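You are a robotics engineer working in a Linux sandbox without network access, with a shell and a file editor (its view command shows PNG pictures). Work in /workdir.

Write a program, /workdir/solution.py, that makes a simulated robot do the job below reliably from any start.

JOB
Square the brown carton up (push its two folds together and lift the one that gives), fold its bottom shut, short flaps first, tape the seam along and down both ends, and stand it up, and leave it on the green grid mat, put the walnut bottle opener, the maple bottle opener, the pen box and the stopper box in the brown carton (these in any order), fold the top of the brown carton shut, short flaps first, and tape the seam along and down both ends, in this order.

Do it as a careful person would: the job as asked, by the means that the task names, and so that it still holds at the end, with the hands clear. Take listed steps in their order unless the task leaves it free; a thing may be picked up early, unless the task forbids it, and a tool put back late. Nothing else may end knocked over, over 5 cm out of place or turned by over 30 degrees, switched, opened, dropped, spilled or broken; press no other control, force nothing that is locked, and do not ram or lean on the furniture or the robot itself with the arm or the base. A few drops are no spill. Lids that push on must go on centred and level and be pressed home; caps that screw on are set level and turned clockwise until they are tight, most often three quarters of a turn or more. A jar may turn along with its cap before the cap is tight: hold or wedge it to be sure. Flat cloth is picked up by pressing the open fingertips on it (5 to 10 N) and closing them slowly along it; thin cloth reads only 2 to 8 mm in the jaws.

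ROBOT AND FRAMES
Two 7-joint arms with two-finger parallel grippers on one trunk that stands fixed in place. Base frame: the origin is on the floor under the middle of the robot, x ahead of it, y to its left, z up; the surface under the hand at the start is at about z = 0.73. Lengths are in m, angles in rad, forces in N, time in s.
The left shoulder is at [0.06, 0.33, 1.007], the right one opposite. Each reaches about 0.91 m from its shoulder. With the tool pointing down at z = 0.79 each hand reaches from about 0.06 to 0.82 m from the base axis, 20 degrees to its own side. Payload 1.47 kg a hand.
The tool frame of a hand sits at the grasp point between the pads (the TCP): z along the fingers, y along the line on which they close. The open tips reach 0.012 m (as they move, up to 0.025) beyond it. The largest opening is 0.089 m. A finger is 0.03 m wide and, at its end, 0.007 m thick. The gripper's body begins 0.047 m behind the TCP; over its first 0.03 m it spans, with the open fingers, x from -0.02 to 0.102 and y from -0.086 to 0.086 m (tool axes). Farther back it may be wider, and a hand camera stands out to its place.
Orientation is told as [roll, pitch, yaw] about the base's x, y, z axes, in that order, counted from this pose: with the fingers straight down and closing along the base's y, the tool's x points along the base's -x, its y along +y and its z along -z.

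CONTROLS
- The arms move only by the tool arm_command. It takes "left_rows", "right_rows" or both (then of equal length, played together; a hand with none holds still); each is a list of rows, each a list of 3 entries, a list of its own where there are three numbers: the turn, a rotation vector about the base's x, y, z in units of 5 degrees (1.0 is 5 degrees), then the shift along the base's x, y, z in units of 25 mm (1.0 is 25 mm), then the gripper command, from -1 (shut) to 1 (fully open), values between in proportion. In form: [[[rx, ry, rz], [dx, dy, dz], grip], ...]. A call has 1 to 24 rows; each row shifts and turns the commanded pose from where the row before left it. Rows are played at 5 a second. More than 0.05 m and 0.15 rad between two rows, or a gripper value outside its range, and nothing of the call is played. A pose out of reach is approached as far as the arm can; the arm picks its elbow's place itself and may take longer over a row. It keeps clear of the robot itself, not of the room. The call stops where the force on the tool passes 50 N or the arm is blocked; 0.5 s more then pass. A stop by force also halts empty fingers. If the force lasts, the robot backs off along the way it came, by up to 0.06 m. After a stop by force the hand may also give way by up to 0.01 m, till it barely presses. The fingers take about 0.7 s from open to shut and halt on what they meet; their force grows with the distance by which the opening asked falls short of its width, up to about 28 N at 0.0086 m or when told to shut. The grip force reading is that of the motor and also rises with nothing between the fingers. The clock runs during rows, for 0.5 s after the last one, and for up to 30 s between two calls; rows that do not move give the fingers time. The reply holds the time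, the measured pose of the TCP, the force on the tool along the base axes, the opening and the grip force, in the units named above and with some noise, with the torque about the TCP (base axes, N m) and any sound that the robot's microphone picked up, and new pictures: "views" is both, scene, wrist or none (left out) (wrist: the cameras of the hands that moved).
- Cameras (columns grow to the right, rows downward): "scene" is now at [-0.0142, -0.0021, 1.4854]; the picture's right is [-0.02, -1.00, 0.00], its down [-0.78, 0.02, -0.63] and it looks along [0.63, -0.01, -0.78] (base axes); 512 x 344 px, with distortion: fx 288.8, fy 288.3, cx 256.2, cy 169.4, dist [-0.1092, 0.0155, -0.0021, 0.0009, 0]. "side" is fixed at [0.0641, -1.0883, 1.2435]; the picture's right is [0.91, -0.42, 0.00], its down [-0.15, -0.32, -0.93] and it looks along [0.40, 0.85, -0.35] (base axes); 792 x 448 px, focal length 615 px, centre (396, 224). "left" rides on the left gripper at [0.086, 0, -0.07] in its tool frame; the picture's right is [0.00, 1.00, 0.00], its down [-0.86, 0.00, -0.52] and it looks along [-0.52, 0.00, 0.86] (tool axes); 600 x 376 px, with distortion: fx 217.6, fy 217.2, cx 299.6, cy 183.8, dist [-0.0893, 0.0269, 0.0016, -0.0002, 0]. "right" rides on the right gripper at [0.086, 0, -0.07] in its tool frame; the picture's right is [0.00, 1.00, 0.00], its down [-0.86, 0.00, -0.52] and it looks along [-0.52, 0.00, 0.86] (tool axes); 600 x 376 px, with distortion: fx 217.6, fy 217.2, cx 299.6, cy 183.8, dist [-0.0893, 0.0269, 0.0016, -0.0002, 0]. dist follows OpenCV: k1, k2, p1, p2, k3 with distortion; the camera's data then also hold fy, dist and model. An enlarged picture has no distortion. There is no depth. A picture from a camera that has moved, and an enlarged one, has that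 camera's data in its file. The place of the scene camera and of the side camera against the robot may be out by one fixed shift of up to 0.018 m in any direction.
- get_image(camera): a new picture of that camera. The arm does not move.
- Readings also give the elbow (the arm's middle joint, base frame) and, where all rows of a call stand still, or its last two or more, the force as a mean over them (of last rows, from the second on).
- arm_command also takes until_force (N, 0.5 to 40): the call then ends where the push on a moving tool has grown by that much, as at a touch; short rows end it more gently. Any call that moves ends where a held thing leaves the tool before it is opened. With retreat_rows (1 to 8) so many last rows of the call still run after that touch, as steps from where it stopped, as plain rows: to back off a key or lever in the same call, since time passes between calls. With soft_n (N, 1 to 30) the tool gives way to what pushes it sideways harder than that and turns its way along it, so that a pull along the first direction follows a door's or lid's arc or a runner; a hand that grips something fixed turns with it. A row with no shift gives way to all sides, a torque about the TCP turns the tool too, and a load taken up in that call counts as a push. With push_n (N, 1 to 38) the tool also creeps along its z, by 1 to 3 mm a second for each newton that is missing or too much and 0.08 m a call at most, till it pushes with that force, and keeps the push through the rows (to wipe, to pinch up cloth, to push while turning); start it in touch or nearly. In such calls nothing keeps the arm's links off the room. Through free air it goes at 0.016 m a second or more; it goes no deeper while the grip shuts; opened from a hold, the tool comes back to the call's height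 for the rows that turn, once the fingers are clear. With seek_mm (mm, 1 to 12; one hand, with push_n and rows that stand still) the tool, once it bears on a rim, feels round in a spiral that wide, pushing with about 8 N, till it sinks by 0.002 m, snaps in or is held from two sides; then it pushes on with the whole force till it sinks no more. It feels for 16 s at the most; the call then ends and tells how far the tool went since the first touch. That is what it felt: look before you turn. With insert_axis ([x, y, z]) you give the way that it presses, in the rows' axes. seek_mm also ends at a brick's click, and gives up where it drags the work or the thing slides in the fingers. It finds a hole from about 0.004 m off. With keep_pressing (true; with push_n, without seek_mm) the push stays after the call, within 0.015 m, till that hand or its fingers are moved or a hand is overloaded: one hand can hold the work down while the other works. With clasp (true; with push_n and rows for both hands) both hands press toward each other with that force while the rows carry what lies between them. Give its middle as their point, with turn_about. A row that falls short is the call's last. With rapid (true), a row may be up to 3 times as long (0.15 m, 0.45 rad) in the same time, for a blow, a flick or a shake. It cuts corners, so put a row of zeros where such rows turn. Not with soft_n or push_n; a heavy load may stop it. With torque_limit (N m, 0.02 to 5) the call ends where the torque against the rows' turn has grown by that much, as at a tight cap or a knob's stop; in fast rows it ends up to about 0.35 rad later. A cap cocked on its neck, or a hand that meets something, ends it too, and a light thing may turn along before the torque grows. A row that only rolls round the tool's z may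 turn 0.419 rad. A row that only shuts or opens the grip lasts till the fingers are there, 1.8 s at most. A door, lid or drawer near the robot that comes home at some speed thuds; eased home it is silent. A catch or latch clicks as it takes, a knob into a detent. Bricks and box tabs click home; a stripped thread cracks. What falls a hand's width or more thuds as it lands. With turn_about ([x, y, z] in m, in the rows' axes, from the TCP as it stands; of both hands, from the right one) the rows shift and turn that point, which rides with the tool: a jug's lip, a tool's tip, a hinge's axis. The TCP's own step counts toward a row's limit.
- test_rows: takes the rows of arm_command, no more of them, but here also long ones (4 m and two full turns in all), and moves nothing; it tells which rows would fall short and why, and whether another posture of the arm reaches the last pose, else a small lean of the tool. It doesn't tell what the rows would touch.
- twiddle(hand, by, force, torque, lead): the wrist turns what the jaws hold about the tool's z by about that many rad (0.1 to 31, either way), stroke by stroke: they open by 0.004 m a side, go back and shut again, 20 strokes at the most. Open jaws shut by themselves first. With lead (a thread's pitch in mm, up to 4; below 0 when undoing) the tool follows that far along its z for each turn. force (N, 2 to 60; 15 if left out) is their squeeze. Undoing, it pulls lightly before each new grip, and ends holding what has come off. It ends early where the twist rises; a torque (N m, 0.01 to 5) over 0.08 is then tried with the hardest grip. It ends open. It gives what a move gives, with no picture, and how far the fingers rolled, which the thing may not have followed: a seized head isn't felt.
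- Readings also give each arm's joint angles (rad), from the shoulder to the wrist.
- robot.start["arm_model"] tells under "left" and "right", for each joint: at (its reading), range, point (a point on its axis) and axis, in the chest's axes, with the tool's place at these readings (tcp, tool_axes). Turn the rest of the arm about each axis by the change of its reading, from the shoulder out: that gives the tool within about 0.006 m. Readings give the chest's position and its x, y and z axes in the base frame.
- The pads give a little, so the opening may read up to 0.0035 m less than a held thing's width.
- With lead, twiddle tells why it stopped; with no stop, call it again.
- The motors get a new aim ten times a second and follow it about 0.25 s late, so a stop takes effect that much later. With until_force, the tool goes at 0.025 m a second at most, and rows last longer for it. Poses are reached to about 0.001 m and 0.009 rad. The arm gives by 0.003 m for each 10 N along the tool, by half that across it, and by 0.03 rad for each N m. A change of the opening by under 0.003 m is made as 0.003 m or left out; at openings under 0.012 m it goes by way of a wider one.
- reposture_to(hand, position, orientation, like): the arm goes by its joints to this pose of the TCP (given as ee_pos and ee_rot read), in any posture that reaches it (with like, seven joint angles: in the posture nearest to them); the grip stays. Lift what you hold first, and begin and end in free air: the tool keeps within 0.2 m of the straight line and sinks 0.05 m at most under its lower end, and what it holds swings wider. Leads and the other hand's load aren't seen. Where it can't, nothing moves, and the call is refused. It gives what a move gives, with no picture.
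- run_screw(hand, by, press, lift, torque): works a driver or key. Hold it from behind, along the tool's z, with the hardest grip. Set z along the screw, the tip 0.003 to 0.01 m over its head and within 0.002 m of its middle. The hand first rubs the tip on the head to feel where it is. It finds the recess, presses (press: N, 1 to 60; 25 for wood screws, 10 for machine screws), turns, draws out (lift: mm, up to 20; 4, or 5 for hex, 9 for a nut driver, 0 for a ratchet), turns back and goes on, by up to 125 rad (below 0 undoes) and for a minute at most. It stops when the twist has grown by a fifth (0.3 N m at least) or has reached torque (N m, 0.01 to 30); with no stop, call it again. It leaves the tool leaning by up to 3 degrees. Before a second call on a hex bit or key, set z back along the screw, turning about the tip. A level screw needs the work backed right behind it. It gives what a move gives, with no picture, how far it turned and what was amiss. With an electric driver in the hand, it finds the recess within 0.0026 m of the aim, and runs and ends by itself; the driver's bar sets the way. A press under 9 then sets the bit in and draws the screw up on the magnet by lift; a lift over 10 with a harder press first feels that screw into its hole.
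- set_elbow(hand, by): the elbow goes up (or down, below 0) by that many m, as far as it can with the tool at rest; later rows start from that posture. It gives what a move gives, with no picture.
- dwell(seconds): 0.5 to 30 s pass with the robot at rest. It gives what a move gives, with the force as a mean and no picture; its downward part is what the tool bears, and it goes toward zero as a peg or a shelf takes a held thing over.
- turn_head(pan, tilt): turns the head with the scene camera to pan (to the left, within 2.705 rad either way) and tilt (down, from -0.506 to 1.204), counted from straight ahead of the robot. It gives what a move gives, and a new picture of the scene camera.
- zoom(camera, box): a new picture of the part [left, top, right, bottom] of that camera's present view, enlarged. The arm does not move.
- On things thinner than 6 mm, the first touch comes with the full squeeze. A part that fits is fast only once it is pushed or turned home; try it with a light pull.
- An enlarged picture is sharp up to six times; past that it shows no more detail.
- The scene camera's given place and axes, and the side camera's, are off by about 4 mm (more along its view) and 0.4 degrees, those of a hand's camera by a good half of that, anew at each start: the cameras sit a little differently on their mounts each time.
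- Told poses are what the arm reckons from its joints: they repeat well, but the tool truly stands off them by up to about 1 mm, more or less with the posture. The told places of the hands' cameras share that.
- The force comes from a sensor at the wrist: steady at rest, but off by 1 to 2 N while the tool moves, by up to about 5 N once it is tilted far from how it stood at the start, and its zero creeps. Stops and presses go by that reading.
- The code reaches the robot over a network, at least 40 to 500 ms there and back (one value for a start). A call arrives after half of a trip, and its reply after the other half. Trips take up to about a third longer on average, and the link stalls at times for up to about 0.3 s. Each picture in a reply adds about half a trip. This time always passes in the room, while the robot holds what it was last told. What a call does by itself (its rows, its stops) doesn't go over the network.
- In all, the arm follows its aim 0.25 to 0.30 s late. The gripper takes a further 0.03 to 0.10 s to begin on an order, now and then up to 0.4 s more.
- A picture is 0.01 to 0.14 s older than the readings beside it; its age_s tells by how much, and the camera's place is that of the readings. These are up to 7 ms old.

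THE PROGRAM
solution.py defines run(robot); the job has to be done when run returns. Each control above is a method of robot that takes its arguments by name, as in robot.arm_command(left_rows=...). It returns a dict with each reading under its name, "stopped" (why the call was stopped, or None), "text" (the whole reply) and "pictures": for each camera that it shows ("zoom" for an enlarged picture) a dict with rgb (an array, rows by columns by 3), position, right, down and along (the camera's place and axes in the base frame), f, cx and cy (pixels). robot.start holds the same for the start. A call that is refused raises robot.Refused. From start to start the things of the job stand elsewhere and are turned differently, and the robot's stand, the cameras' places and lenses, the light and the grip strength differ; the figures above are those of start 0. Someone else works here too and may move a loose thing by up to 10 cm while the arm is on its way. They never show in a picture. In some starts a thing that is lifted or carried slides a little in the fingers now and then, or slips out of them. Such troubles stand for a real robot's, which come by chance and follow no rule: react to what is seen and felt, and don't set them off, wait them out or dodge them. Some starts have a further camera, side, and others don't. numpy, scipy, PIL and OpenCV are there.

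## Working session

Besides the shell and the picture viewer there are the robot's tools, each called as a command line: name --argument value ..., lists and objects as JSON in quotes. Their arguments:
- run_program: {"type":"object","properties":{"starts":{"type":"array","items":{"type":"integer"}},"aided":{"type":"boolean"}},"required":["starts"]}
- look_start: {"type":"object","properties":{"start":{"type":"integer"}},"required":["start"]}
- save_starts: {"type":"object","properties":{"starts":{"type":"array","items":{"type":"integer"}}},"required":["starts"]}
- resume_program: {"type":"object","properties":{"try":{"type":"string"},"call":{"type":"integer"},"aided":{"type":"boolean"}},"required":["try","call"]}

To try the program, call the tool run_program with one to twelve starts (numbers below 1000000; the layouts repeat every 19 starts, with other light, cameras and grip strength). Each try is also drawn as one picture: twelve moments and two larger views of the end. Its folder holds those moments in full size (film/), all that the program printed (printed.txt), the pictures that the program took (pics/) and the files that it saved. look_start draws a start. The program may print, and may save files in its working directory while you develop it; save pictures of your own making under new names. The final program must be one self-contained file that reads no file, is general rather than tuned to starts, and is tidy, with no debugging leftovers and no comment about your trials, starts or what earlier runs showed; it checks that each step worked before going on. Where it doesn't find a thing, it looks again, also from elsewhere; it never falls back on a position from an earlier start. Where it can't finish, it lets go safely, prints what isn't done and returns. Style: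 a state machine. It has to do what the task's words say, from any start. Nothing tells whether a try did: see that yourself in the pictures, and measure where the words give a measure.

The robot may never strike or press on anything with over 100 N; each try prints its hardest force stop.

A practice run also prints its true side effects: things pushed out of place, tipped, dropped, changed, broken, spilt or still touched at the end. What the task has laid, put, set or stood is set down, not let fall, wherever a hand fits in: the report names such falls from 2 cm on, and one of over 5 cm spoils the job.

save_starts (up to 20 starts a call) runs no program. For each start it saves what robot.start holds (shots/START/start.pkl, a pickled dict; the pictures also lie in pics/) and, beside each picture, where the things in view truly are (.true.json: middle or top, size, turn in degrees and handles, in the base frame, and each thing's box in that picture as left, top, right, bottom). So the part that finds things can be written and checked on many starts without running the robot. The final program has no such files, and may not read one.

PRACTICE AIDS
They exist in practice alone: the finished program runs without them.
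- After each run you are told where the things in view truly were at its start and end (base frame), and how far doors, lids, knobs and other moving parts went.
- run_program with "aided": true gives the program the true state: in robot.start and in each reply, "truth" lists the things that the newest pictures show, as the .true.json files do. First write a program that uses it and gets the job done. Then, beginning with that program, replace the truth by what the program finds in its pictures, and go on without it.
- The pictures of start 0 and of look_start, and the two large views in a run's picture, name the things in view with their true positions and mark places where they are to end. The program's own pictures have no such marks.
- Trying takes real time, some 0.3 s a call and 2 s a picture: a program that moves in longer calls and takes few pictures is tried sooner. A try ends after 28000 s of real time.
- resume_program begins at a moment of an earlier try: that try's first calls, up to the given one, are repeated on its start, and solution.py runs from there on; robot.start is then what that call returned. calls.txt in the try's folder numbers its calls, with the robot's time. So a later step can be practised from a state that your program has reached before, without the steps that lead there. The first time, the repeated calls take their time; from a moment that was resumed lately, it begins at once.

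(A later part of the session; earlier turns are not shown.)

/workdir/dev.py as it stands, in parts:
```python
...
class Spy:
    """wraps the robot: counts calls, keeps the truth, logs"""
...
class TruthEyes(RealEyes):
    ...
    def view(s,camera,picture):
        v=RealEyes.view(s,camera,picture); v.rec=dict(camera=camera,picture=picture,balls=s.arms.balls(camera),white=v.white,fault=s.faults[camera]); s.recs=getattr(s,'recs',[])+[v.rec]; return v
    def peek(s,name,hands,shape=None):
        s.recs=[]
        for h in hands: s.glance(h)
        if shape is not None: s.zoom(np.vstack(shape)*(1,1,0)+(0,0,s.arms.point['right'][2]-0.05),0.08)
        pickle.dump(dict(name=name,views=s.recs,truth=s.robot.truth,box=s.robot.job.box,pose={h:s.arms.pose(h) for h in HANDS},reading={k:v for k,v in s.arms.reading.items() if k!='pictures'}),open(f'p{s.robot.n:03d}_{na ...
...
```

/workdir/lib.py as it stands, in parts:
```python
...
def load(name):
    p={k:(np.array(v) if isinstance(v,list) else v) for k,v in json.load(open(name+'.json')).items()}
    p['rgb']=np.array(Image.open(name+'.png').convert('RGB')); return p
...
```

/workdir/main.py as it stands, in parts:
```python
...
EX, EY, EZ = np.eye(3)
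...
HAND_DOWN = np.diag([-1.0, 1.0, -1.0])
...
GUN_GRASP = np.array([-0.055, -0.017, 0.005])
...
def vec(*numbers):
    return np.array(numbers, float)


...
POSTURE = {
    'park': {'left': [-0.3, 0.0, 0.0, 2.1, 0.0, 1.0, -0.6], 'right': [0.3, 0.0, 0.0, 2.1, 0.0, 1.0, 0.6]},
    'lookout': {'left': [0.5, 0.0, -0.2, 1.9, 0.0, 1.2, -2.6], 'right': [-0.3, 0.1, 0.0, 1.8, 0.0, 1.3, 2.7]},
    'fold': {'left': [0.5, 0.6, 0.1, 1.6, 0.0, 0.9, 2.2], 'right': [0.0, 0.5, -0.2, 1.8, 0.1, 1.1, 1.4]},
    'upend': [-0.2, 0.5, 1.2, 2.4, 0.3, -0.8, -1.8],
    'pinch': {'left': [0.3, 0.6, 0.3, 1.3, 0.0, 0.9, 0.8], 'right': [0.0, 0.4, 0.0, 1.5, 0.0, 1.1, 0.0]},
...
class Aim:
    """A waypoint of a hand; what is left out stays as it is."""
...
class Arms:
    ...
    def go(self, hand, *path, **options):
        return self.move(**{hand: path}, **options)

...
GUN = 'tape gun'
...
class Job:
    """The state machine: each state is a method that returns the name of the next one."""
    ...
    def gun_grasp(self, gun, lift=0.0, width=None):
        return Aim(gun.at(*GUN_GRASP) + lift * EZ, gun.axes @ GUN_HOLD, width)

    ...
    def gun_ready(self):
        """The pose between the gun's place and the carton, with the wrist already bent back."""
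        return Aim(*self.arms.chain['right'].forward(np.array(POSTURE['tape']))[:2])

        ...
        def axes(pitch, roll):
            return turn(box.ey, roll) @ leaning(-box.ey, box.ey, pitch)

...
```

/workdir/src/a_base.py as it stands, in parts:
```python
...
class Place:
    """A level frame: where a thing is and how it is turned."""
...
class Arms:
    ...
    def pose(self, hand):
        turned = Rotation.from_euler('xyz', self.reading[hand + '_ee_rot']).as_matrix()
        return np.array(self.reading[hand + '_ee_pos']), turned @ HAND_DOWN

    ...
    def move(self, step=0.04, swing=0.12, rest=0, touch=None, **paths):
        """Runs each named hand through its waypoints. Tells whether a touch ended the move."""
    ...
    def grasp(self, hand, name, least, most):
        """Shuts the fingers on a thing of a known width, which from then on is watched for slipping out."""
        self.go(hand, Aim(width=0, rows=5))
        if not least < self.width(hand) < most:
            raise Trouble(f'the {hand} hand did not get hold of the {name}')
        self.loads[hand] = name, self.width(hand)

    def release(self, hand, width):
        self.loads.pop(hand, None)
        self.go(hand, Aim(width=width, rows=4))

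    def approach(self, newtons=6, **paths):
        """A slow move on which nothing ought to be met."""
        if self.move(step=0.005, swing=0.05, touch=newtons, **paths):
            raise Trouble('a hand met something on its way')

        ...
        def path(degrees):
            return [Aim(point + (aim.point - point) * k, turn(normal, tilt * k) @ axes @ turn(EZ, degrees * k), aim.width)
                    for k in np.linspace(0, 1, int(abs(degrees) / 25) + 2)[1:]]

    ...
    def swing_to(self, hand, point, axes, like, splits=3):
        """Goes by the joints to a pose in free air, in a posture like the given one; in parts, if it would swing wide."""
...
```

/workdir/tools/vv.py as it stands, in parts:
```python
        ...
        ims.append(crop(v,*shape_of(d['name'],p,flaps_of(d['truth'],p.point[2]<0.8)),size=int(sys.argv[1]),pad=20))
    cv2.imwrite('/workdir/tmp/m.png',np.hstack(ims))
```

```bash
cd /workdir; head -12 runs/051_start32/log.txt | cut -c1-220; echo; D=runs/051_start35 tools/lg take_gun; echo; D=runs/051_start29 tools/lg take_gun | sed -n '1,52p'; grep 'see\|\[tape\|\[map\|\[sto\|\[wal\|\[pen' runs/051_start29/log.txt | tail -32 | cut -c1-200
```

```text
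== survey
1 survey:866 t1 L[0.537 0.309 0.966] F[0.0 0.0 0.0] w89 R[0.451 -0.103 1.025] F[0.0 0.0 0.0] w89  c[0.569, -0.078, 0.732] y-110.0 t0
2 reposture_to REFUSED it found no way there; nothing moved
3 survey:869 t2 L[0.511 0.176 1.028] F[-0.2 0.0 0.2] w89 q[2.1 -0.6 -1.4 1.8 -0.6 1.4 -2.3] e[0.18 0.44 1.25] 
4 reposture_to REFUSED it found no way there; nothing moved
5 survey:869 t3 L[0.483 0.111 1.058] F[-0.5 0.0 0.2] w89 q[2.2 -0.5 -1.4 1.8 -0.5 1.5 -2.2] e[0.18 0.41 1.27] 
6 reposture_to REFUSED it found no way there; nothing moved
7 survey:869 t4 L[0.466 0.08 1.073] F[0.0 -0.4 0.1] w89 q[2.2 -0.5 -1.4 1.8 -0.5 1.5 -2.2] e[0.17 0.39 1.27] 
8 reposture_to REFUSED it found no way there; nothing moved
!! survey: a change of posture was refused: it found no way there; nothing moved
== survey
9 survey:866 t5 L[0.466 0.08 1.073] F[0.2 -0.1 0.1] w89 R[0.452 -0.103 1.025] F[0.0 0.1 0.0] w89 

== take_gun
92 take_gun:1125 t238 l14N R[0.454 -0.509 1.05] F[0.9 -0.4 -1.2] w30 
93 take_gun:1126 t244 l14N R[0.504 -0.507 0.924] F[0.1 0.0 0.1] w30 !J7=3.02 q[-0.1 0.1 -0.3 2.1 0.0 1.0 3.0] e[0.13 -0.35 1.3] bb90 fb90 lb90 lw89 rb90 c[0.481, -0.177, 0.854] y-76.0 t90
   see tape gun right 1 q0.66 [] err [ 2.5 -0.6] 0.3 sh90
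95 take_gun:1128 t247 l15N R[0.503 -0.507 0.824] F[0.7 -0.1 -0.1] w50 !J7=2.97 
96 take_gun:1129 t250 l14N R[0.503 -0.506 0.764] F[0.5 -0.3 0.1] w50 !J7=2.93 
97 take_gun:1130 t253 l14N R[0.503 -0.506 0.764] F[-0.5 0.2 0.1] w22 !J7=2.92 
98 take_gun:1131 t255 l14N R[0.503 -0.507 0.864] F[0.5 0.1 -4.7] w22 !J7=3.00  [tape in [-54, 17, 7]]
99 take_gun:1133 t257 l15N R[0.6 -0.55 1.0] F[-0.3 -0.3 -4.6] w22 !J7=2.96  [tape in [-55, 18, 10]]
100 take_gun:1134 t261 l14N R[0.678 -0.591 1.092] F[-2.5 1.0 -2.3] w22 q[0.2 0.4 -0.7 2.1 -0.1 -0.7 1.1] e[0.21 -0.34 1.27]  [tape in [-56, 18, 31]]
== first_end
101 first_end:1140 t264 l14N R[0.625 -0.459 1.002] F[-2.0 0.3 -4.5] w22 !J6=-1.50 
104 first_end:1142 t268 l14N R[0.619 -0.437 0.994] F[-1.9 0.2 -4.7] w22 !J6=-1.51 
105 first_end:1144 t270 l14N R[0.619 -0.433 0.994] F[-1.9 0.6 -4.1] w22 !J6=-1.51 
106 first_end:1144 t271 l14N R[0.618 -0.429 0.994] F[-1.9 0.6 -4.7] w22 !J6=-1.51 
107 first_end:1144 t273 l14N R[0.617 -0.426 0.994] F[-1.8 0.9 -4.7] w22 !J6=-1.51 
108 first_end:1144 t274 l14N R[0.615 -0.421 0.994] F[-1.9 0.7 -4.5] w22 !J6=-1.50 
109 first_end:1144 t276 l14N R[0.614 -0.417 0.994] F[-1.7 1.0 -4.4] w22 !J6=-1.50 
110 first_end:1144 t278 l14N R[0.613 -0.414 0.994] F[-0.8 0.6 -4.7] w22 !J6=-1.51 
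111 first_end:1144 t280 l14N R[0.612 -0.41 0.995] F[-0.2 -0.6 -4.3] w22 !J6=-1.51 
!! first_end: the right hand found nothing to press on

== take_gun
90 take_gun:1125 t200 l14N R[0.409 -0.393 1.05] F[0.1 0.1 0.1] w30 
91 take_gun:1126 t204 l14N R[0.46 -0.393 0.924] F[0.3 0.2 0.4] w30 !J7=2.87 q[-0.3 -0.2 0.2 2.4 0.0 1.0 2.9] e[0.06 -0.32 1.31] 
   see tape gun right 1 q0.60 [] err [3.5 2.1] 0.8 sh90
93 take_gun:1128 t206 l15N R[0.462 -0.393 0.825] F[0.4 0.2 0.2] w50 !J7=2.90 
94 take_gun:1129 t209 l14N R[0.462 -0.393 0.764] F[0.3 -0.1 0.2] w50 !J7=2.95 
95 take_gun:1130 t211 l14N R[0.462 -0.393 0.764] F[-0.5 -0.2 0.7] w22 !J7=2.95 
96 take_gun:1131 t213 l14N R[0.462 -0.393 0.865] F[0.3 0.0 -3.9] w22 !J7=2.90  [tape in [-52, 18, 6]]
97 take_gun:1133 t215 l14N R[0.6 -0.55 1.0] F[0.2 0.3 -3.9] w22 bb90 fb90 lb90 lw89 rb90 c[0.459, -0.121, 0.854] y-77.0 t90
98 take_gun:1134 t219 l14N R[0.678 -0.591 1.091] F[0.4 0.2 -4.0] w22 q[0.2 0.4 -0.7 2.1 -0.1 -0.7 1.1] e[0.21 -0.33 1.27]  [tape in [-54, 17, 9]]
== first_end
99 first_end:1140 t221 l14N R[0.597 -0.402 1.002] F[0.5 -0.2 -3.6] w22 !J6=-1.52 
102 first_end:1142 t223 l14N R[0.592 -0.381 0.994] F[0.9 -0.2 -3.8] w22 !J6=-1.54 
103 first_end:1144 t224 l14N R[0.591 -0.376 0.994] F[0.5 0.0 -3.7] w22 !J6=-1.54 
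104 first_end:1144 t225 l14N R[0.591 -0.373 0.994] F[1.0 -1.1 -3.7] w22 !J6=-1.53 
105 first_end:1144 t226 l14N R[0.589 -0.371 0.995] F[1.6 -4.0 -3.4] w22 !J6=-1.53 
106 first_end:1146 t233 l14N R[0.576 -0.31 1.092] F[0.3 -0.1 -3.9] w22 
107 first_end:1146 t238 l14N R[0.55 -0.202 1.118] F[0.3 -0.1 -3.4] w22 
108 first_end:1146 t240 l14N R[0.549 -0.198 1.118] F[0.6 -0.1 -4.0] w22 
109 first_end:1149 t241 l14N R[0.549 -0.199 1.116] F[0.5 0.2 -4.0] w22 
110 first_end:1149 t242 l14N R[0.549 -0.198 1.115] F[0.7 -0.2 -3.6] w22 
111 first_end:1149 t243 l14N R[0.549 -0.198 1.114] F[0.6 0.0 -0.3] w22 
112 first_end:1149 t244 l14N R[0.548 -0.198 1.114] F[1.0 0.0 2.3] w22  heard: rip
113 first_end:1151 t248 l14N R[0.536 -0.143 1.114] F[0.7 -0.6 3.1] w22  heard: rip
== seam
114 seam:1156 t249 L[0.514 -0.023 0.946] F[0.2 -0.2 0.1] w40 r3N bb90 fb90 lb90 lw89 rb90 c[0.458, -0.121, 0.854] y-77.0 t90
115 seam:1157 t252 L[0.551 0.331 1.2] F[0.0 -0.4 -0.1] w45 r4N 
116 seam:1161 t258 R[0.496 0.027 1.086] F[0.7 -0.5 0.9] w22 bb90 fb90 lb89 lw89 rb89 c[0.458, -0.121, 0.854] y-77.0 t90
117 seam:1161 t263 R[0.466 0.153 1.026] F[0.7 -0.3 1.0] w22  heard: snap, rip
== last_end
118 last_end:1170 t267 L[0.539 -0.104 0.935] F[-0.1 -0.3 0.0] w45 
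119 last_end:1171 t268 L[0.539 -0.104 0.931] F[-0.5 0.2 1.5] w45 
120 last_end:1171 t270 L[0.539 -0.104 0.931] F[-1.8 1.6 5.7] w45 
121 last_end:1171 t271 L[0.54 -0.105 0.931] F[-2.6 2.9 10.1] w46  heard: rip
122 last_end:1171 t272 L[0.54 -0.104 0.93] F[-2.8 3.5 12.6] w46 bb90 fb90 lb89 lw89 rb89 c[0.459, -0.121, 0.854] y-77.0 t90
== down_end
123 down_end:1176 t277 l13N R[0.458 0.184 0.992] F[-0.2 1.9 -3.3] w22 
124 down_end:1178 t278 l12N R[0.458 0.182 0.993] F[-0.4 3.5 -3.2] w22 bb90 fb90 lb89 lw89 rb89 c[0.46, -0.122, 0.854] y-77.0 t90 heard: rip
125 down_end:1178 t280 l11N R[0.458 0.18 0.993] F[-0.4 4.3 -3.4] w22 
126 down_end:1179 t282 l11N R[0.458 0.18 0.959] F[-1.1 4.5 -3.0] w22 bb90 fb90 lb89 lw89 rb89 c[0.46, -0.123, 0.854] y-77.0 t90 heard: rip
127 down_end:1181 t284 l11N R[0.47 0.136 1.011] F[-0.1 2.6 -3.6] w22 bb90 fb90 lb89 lw89 rb89 c[0.459, -0.123, 0.854] y-77.0 t90
128 down_end:1181 t286 l12N R[0.475 0.112 1.029] F[0.3 3.4 -4.5] w22  heard: snap
129 down_end:1186 t288 l11N R[0.456 0.193 1.06] F[0.7 0.2 -4.0] w22 
== put_gun
130 put_gun:1191 t289 L[0.54 -0.104 0.95] F[-0.1 -0.2 0.2] w45 r4N bb90 fb90 lb89 lw89 rb89 c[0.458, -0.122, 0.854] y-77.0 t90 stopped in row 3 (left hand): the held thing left the tool; the commanded pose is now the 
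131 put_gun:1191 t290 L[0.537 -0.105 0.951] F[-0.2 -0.3 0.1] w45 r4N 
132 put_gun:1192 t293 L[0.5 0.33 1.199] F[0.0 -0.3 -0.1] w45 r4N 
133 put_gun:1193 t299 R[0.649 -0.535 1.092] F[0.6 0.0 -4.3] w22 bb90? fb90? lb89? lw89? rb89 r7 c[0.458, -0.122, 0.854] y-77.0 t90 [tape in [-57, 18, 9]]
134 put_gun:1193 t300 R[0.678 -0.591 1.091] F[0.6 0.0 -3.7] w22 
135 reposture_to REFUSED it found no way there; nothing moved
136 put_gun:1195 t302 R[0.617 -0.552 1.019] F[0.5 -0.2 -4.0] w22 q[0.1 0.0 -0.5 2.2 -0.1 0.2 2.1] e[0.12 -0.35 1.3] 
137 put_gun:1195 t304 R[0.459 -0.393 0.984] F[0.0 0.1 -4.1] w22 !J7=2.86 q[-0.3 -0.2 0.1 2.2 0.0 1.1 2.9] e[0.05 -0.32 1.3] 
   see flat carton scene 1 q0.98 [] err [1.6 1.5] -0.5 sh2
   see flat carton left 1 q0.94 [] err [ 0.8 -2.4] -0.4 sh2
   see opened carton scene 1 q0.86 [57] err [2.  1.4] -0.3 sh57
   see standing carton scene 1 q0.89 [58, 0, 0, -2, -1] err [1.6 1.6] 0.4 sh58
   see standing carton scene 1 q0.87 [90, 0, 4, -2, -1] err [1.2 2. ] -0.5 sh90
   see standing carton scene 1 q0.75 [90, 33, 52, 32, 50] err [0.4 2. ] -0.2 sh90
   see tape gun right 1 q0.60 [] err [3.5 2.1] 0.8 sh90
96 take_gun:1131 t213 l14N R[0.462 -0.393 0.865] F[0.3 0.0 -3.9] w22 !J7=2.90  [tape in [-52, 18, 6]]
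98 take_gun:1134 t219 l14N R[0.678 -0.591 1.091] F[0.4 0.2 -4.0] w22 q[0.2 0.4 -0.7 2.1 -0.1 -0.7 1.1] e[0.21 -0.33 1.27]  [tape in [-54, 17, 9]]
133 put_gun:1193 t299 R[0.649 -0.535 1.092] F[0.6 0.0 -4.3] w22 bb90? fb90? lb89? lw89? rb89 r7 c[0.458, -0.122, 0.854] y-77.0 t90 [tape in [-57, 18, 9]]
140 put_gun:1198 t310 R[0.46 -0.393 0.779] F[0.0 0.0 0.4] w51 !J7=2.93  [tape at [513, -375, 759] y7 t0]
   see standing carton scene 1 q0.82 [90, 90, 90, 90, 90] err [-0.1  1.5] -0.2 sh90
   see maple bottle opener left 1 q1.00 [] err [-1.5  1.9] 0.5 sh90
169 pick:1316 t374 L[0.339 0.387 0.962] F[-0.1 -0.5 -0.7] w47  [map in [13, 0, 29]]
   see standing carton scene 1 q0.92 [90, 0, -1, 0, 1] err [0.8 1.8] -0.0 sh90
177 set_down:1332 t388 L[0.522 -0.119 0.772] F[0.1 -0.4 0.1] w56 bb90 fb90 lb89 lw89? rb89 r7? c[0.599, -0.078, 0.78] y-75.0 t90 [map at [521, -142, 748] y14 t0]
   see stopper box left 1 q0.85 [] err [-1.1  2. ] 0.1 sh90
187 pick:1316 t407 L[0.63 0.241 0.982] F[0.2 -0.2 -1.3] w44  [sto in [-12, 0, 23]]
   see standing carton scene 1 q0.92 [90, -2, -1, -1, 0] err [0.6 1.7] -0.1 sh90
195 set_down:1332 t421 L[0.536 -0.053 0.786] F[-0.4 -0.5 0.0] w52 bb89 fb89 lb89 lw89 rb89 r7? c[0.6, -0.076, 0.78] y-74.0 t90 [sto at [540, -39, 757] y-75 t1]
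   see walnut bottle opener left 1 q0.79 [] err [-1.   0.9] 0.7 sh90
205 pick:1316 t442 L[0.33 0.225 0.961] F[-0.2 -0.5 -0.7] w47 !J4=2.96  [wal in [13, 0, 28]]
   see standing carton scene 1 q0.92 [90, -2, -1, -2, 1] err [0.6 1.5] 0.2 sh90
211 set_down:1330 t452 L[0.523 -0.117 0.808] F[0.0 0.9 9.0] w47  [wal in [11, 0, 31]]
213 set_down:1332 t454 L[0.524 -0.117 0.808] F[-0.1 -0.4 0.2] w56  [wal at [519, -141, 777] y11 t18]
   see pen box left 2 none
   see pen box scene 1 q1.00 [] err [1.1 2.4] -0.3 sh90
   see pen box left 2 none
   see pen box scene 1 q1.00 [] err [1.2 2.4] -0.3 sh90
   see pen box left 2 none
   see pen box scene 1 q1.00 [] err [1.1 2.6] -0.3 sh90
   see pen box left 2 none
```

```bash
cd /workdir && ls runs/051_start29 | grep '^[pv]' | tr '\n' ' '; cat tools/vv.py; cat > tools/pp.py <<'E'
"""montage of the raw views in some pkl files: pp.py width cols files"""
import sys,pickle; sys.path.insert(0,'/workdir')
import dev,numpy as np,cv2
W,C=int(sys.argv[1]),int(sys.argv[2]); ims=[]
for f in sys.argv[3:]:
    f,_,k=f.partition(':'); V=pickle.load(open(f,'rb'))['views']
    for v in (V if not k else [V[int(k)]]):
        im=v['picture']['rgb']; s=min(W/im.shape[1],W*0.66/im.shape[0]); im=cv2.resize(im,None,fx=s,fy=s,interpolation=cv2.INTER_AREA if s<1 else cv2.INTER_CUBIC)
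        t=np.zeros((int(W*0.66)+1,W+1,3),np.uint8); t[:im.shape[0],:im.shape[1]]=im; cv2.putText(t,f.split('/')[-2][4:]+' '+f.split('/')[-1][:-4]+' '+v['camera'][0],(4,14),0,0.45,(255,255,0),1); ims.append(t)
ims+=[ims[0]*0]*(-len(ims)%C)
cv2.imwrite('/workdir/tmp/m.png',np.vstack([np.hstack(ims[i:i+C]) for i in range(0,len(ims),C)])[...,::-1])
E
rm -f tmp/m.png; python3 tools/pp.py 520 3 runs/051_start29/p*_gun.pkl runs/051_start29/v221_pen.pkl:0 runs/051_start35/p*_gun.pkl runs/051_start29/p*_inside.pkl:0 runs/051_start29/p*_tape.pkl 2>&1 | tail -1
```

```text
p101_gun.pkl p146_tape.pkl p172_held.pkl p179_inside.pkl p190_held.pkl p197_inside.pkl p208_held.pkl p215_inside.pkl pics printed.txt v014_maple.pkl v015_stopper.pkl v016_walnut.pkl v017_pen.pkl v018_tape.pkl v019_flat.pkl v029_flat.pkl v032_flat.pkl v050_opened.pkl v060_standing.pkl v069_standing.pkl v086_standing.pkl v092_tape.pkl v148_standing.pkl v165_maple.pkl v171_standing.pkl v183_stopper.pkl v189_standing.pkl v201_walnut.pkl v207_standing.pkl v220_pen.pkl v225_pen.pkl v229_pen.pkl v234_pen.pkl v238_pen.pkl v243_pen.pkl v247_pen.pkl v_cal.pkl """replay saved looks: vv.py [-d] files"""
import sys,glob,time; sys.path.insert(0,'/workdir/tools')
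from v0 import *
def mk(rec):
    v=View(rec['camera'],rec['picture'],rec['balls'],rec['white']); v.correct(rec['fault']); return v
def shape_of(name,p,more=(0,0,0,0)):
    if name in GOODS: return good_shape(name,p),name
    if name==GUN: return gun_shape(p),GUN
    return {'flat':lambda:lying_shape(Place(*p.point,p.yaw,2)),'opened':lambda:lying_shape(p),'standing':lambda:standing_shape(p,more)}[name.split()[0]](),'carton'
def flaps_of(T,up):
    k='top' if up else 'bottom'; return [T.get(f'brown carton {w} {k} flap',{}).get('now',0) for w in (('back','left','front','right') if up else ('front','left','back','right'))]
if __name__=='__main__':
    ims=[]
    for f in sys.argv[2:]:
        d=pickle.load(open(f,'rb')); v=mk(d['views'][-1]); p=d['true'] or d['guess']
        ims.append(crop(v,*shape_of(d['name'],p,flaps_of(d['truth'],p.point[2]<0.8)),size=int(sys.argv[1]),pad=20))
    cv2.imwrite('/workdir/tmp/m.png',np.hstack(ims))
FileNotFoundError: [Errno 2] No such file or directory: 'runs/051_start29/v221_pen.pkl'
```

```bash
cd /workdir && python3 tools/pp.py 480 3 runs/051_start29/p*_gun.pkl runs/051_start29/v220_pen.pkl:0 runs/051_start35/p*_gun.pkl runs/051_start29/p215_inside.pkl runs/051_start29/p*_tape.pkl runs/051_start29/p208_held.pkl
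```

```text
(no output)
```

View /workdir/tmp/m.png

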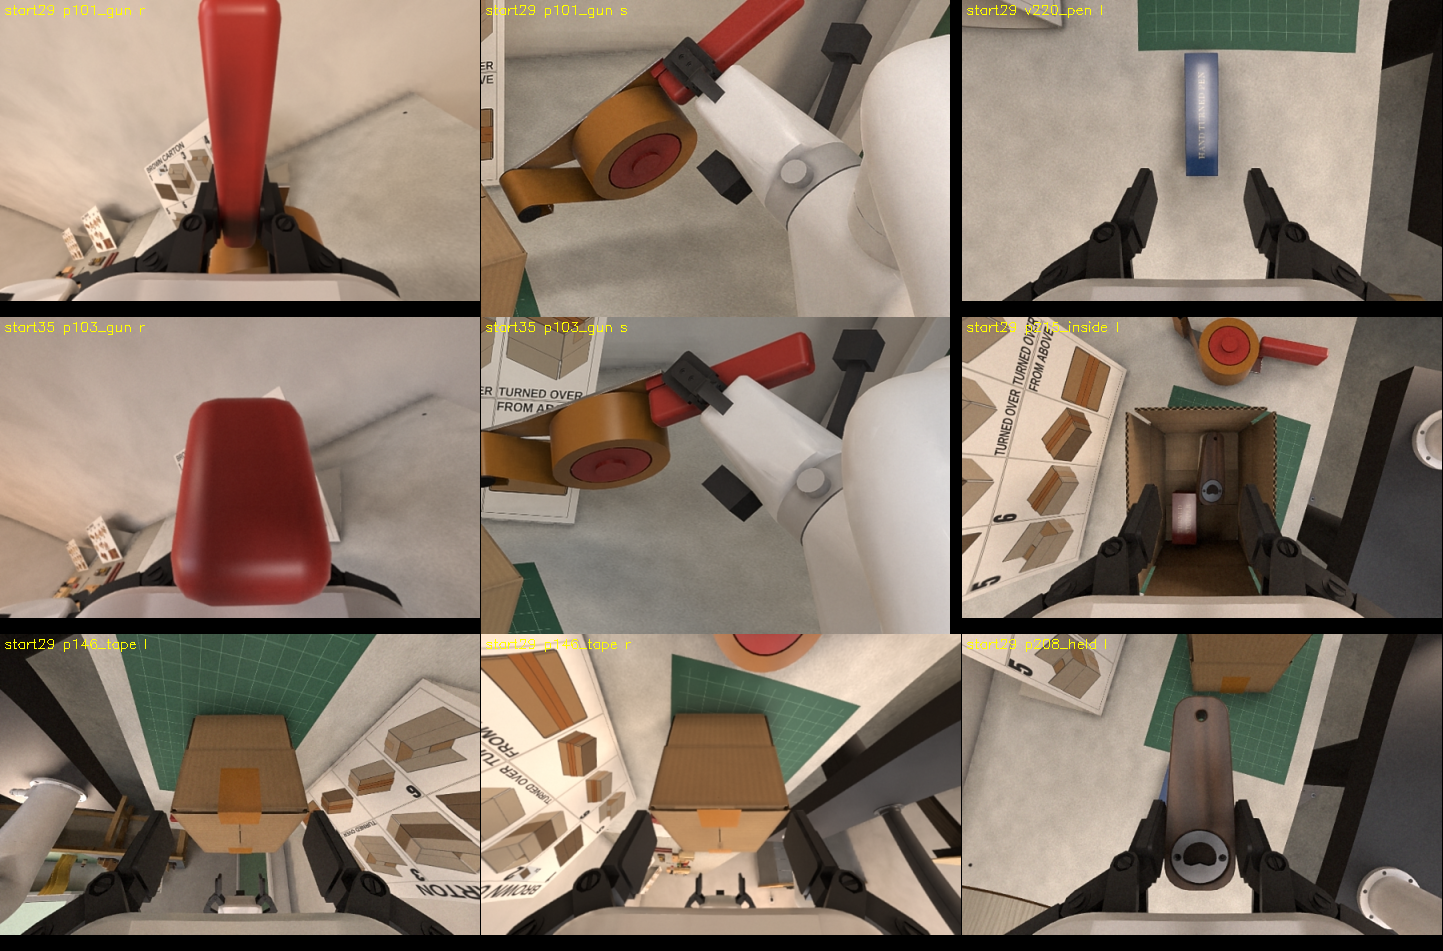

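```bash
cd /workdir
python3 - <<'E'
import sys,glob,pickle; sys.path.insert(0,'/workdir')
from dev import *
for f in sorted(glob.glob('runs/0[345]*/m*_first_end.pkl')+glob.glob('runs/0[345]*/m*_seam.pkl')):
    try: d=pickle.load(open(f,'rb'))
    except Exception as e: print(f,'x'); continue
    r=d['reading']; R=Rotation.from_euler('xyz',r['right_ee_rot']).as_matrix()@HAND_DOWN; t=d['truth'].get('red tape gun')
    print(f[5:],r['right_gripper_force'],r['right_gripper_width'],'F',R.T@r['right_ft_force'],'T',R.T@r['right_ft_torque'],'g',R.T@-EZ, 'in',np.round(R.T@(np.array(t['centre'])-r['right_ee_pos'])*1000,1))
print(t)
E
head -3 runs/051_start35/calls.txt; sed -n 96,102p runs/051_start35/calls.txt | cut -c1-300
```

```text
032_start0/m075_first_end.pkl 28.1 0.0221 F [-0.82    0.0028  4.3333] T [-0.0936 -0.3957 -0.0359] g [-0.2522 -0.0029  0.9677] in [ 52.3 -18.3  20.4]
032_start0/m097_seam.pkl 27.2 0.0221 F [-8.257  -3.339  -1.3428] T [-0.0302  0.1737 -0.2142] g [0.9512 0.1836 0.2481] in [ 52.4 -17.9  22.1]
034_start0/m076_first_end.pkl 27.4 0.0221 F [-0.3656  0.4706  4.4983] T [ 0.1611  0.3787 -0.0174] g [-0.009 -0.003  1.   ] in [-56.   17.8   5.8]
035_start0/m076_first_end.pkl 28.2 0.0221 F [-0.7522  0.541   4.4991] T [ 0.1006  0.3858 -0.0276] g [-0.005 -0.005  1.   ] in [-55.6  17.6   5.7]
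035_start0/m092_seam.pkl 27.7 0.0221 F [3.2251 1.2498 0.4548] T [ 0.0117 -0.1169 -0.052 ] g [-0.983  -0.1837 -0.0004] in [-55.5  17.2   5.1]
037_start0/m076_first_end.pkl 28.2 0.0221 F [-0.7522  0.541   4.4991] T [ 0.1006  0.3858 -0.0276] g [-0.005 -0.005  1.   ] in [-55.6  17.6   5.7]
037_start0/m092_seam.pkl 28.2 0.0221 F [3.3853 0.9092 1.083 ] T [ 0.0062 -0.1421 -0.0256] g [-0.9832 -0.1827 -0.0052] in [-55.5  18.    5.2]
041_start0/m234_first_end.pkl 27.9 0.0221 F [-0.3934  0.6167  4.5907] T [ 0.1799  0.4192 -0.0204] g [-0.014   0.007   0.9999] in [-52.6  16.3   4.7]
041_start0/m251_seam.pkl 27.8 0.0221 F [2.9888 0.8902 0.1216] T [-0.0131 -0.151  -0.0439] g [-0.9839 -0.1788 -0.0018] in [-54.5  17.4   4.3]
045_start2/m093_first_end.pkl 28.1 0.022 F [-0.5126 -0.3442  4.1951] T [ 0.0335  0.4047 -0.0097] g [-0.01  0.    1.  ] in [-53.9  17.1   4.8]
045_start2/m109_seam.pkl 28.4 0.022 F [-0.2265 -1.5234 -2.0415] T [-0.381   0.5361  0.0556] g [-0.9842 -0.1768 -0.0037] in [-53.8  17.7   4.5]
045_start2/m249_first_end.pkl 28.0 0.022 F [-0.351   0.0579  4.7972] T [0.1157 0.3821 0.0122] g [-0.009 -0.003  1.   ] in [-53.5  17.3   5.1]
045_start2/m265_seam.pkl 28.2 0.022 F [-0.5361 -1.5355 -1.9092] T [-0.4307  0.6178  0.0242] g [-0.983  -0.1837  0.0047] in [-54.   18.2   5. ]
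048_start26/m102_first_end.pkl 27.8 0.022 F [-3.2297  1.7543  0.4375] T [-0.1484 -0.0189 -0.1628] g [-0.7624  0.6471  0.0057] in [-54.2  18.    6.7]
048_start26/m115_seam.pkl 28.2 0.022 F [3.6509 1.6785 0.7167] T [ 0.0536 -0.1216 -0.0731] g [-0.983  -0.1837 -0.0041] in [-54.5  17.5   5.3]
051_start29/m098_first_end.pkl 28.4 0.0221 F [-3.031   2.4788  0.9321] T [-0.0756  0.0483 -0.1617] g [-0.7047  0.6902  0.1644] in [-53.9  17.1   8.8]
051_start29/m113_seam.pkl 28.2 0.0221 F [2.9174 1.2897 0.5345] T [-0.0118 -0.0478 -0.0614] g [-0.9835 -0.1807  0.0045] in [-54.   17.3   9.3]
051_start35/m100_first_end.pkl 27.7 0.022 F [-1.838   1.9917 -2.2792] T [-0.1303 -0.287  -0.2128] g [-0.7068  0.6885  0.1625] in [-56.   17.6  30.9]
{'name': 'red tape gun', 'centre': [0.709, -0.576, 1.035], 'size': [0.307, 0.125, 0.058], 'yaw': 27.0, 'tilt': 105, 'foot_top_z': [0.88, 1.189], 'handles': [[0.655, -0.596, 1.11]]}
1 1.0 s arm_command
2 2.6 s reposture_to
3 3.1 s get_image
96 250.2 s arm_command
97 252.6 s arm_command
98 254.6 s arm_command
99 256.9 s arm_command
100 261.4 s reposture_to
101 264.1 s arm_command
102 264.7 s get_image
```

```bash
cd /workdir && cat > solution.py <<'E'
import sys; sys.path.insert(0,'/workdir')
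from dev import *
np.set_printoptions(precision=2)
def run(robot):
    spy=Spy(robot); M.Eyes=TruthEyes; J=spy.job=M.Job(spy); A=J.arms; J.box=Place(0.55,-0.15,0.854,15)
    A.move(left=[Aim(vec(0.45,0.3,1.03))],right=[Aim(vec(0.48,-0.5,1.03))])
    J.eyes.white['right']=np.zeros(2)
    def inh(tag):
        t=spy.truth['red tape gun']; p,R=A.pose('right'); c=R.T@(np.array(t['centre'])-p); h=R.T@(np.array(t['handles'][0])-p)
        d=h-c; print(tag,'%.0f/%.1f'%(c[0]*1000,np.degrees(np.arctan2(-d[2],d[0]))),end=' | ')
    for gx in (-0.04,-0.055):
        robot.get_image(camera='right') if 0 else spy.get_image(camera='right')
        t=spy.truth['red tape gun']; gun=Place(*t['centre'],t['yaw']); M.GUN_GRASP[0]=gx
        a=J.gun_grasp(gun,0.16); A.swing_to('right',a.point,a.axes,POSTURE['gun'])
        A.go('right',J.gun_grasp(gun,0.12,0.045),J.gun_grasp(gun,0.06),step=0.02); A.approach(right=[J.gun_grasp(gun)]); A.grasp('right',GUN,0.018,0.028); inh('g'); J.eyes.peek('grasp',['right'])
        A.go('right',J.gun_grasp(gun,0.04),step=0.008); inh('up'); print('T%.2f'%(A.axes['right'].T@A.reading['right_ft_torque'])[1],end=' ')
        A.go('right',Aim(rows=8)); inh('hold')
        A.go('right',Aim(vec(0.6,-0.55,1.0)),step=0.03); inh('move')
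        r=J.gun_ready(); A.swing_to('right',r.point,r.axes,POSTURE['tape']); inh('swing'); J.eyes.peek('ready',['right'])
        a=J.gun_grasp(gun,0.22); A.swing_to('right',a.point,a.axes,POSTURE['gun']); inh('back'); J.eyes.peek('back',['right'])
        A.go('right',J.gun_grasp(gun,0.08),step=0.03); A.go('right',J.gun_grasp(gun,-0.004),step=0.005,touch=7); inh('down'); A.release('right',0.045); A.go('right',J.gun_grasp(gun,0.2)); print()
E
```

```text
(no output)
```

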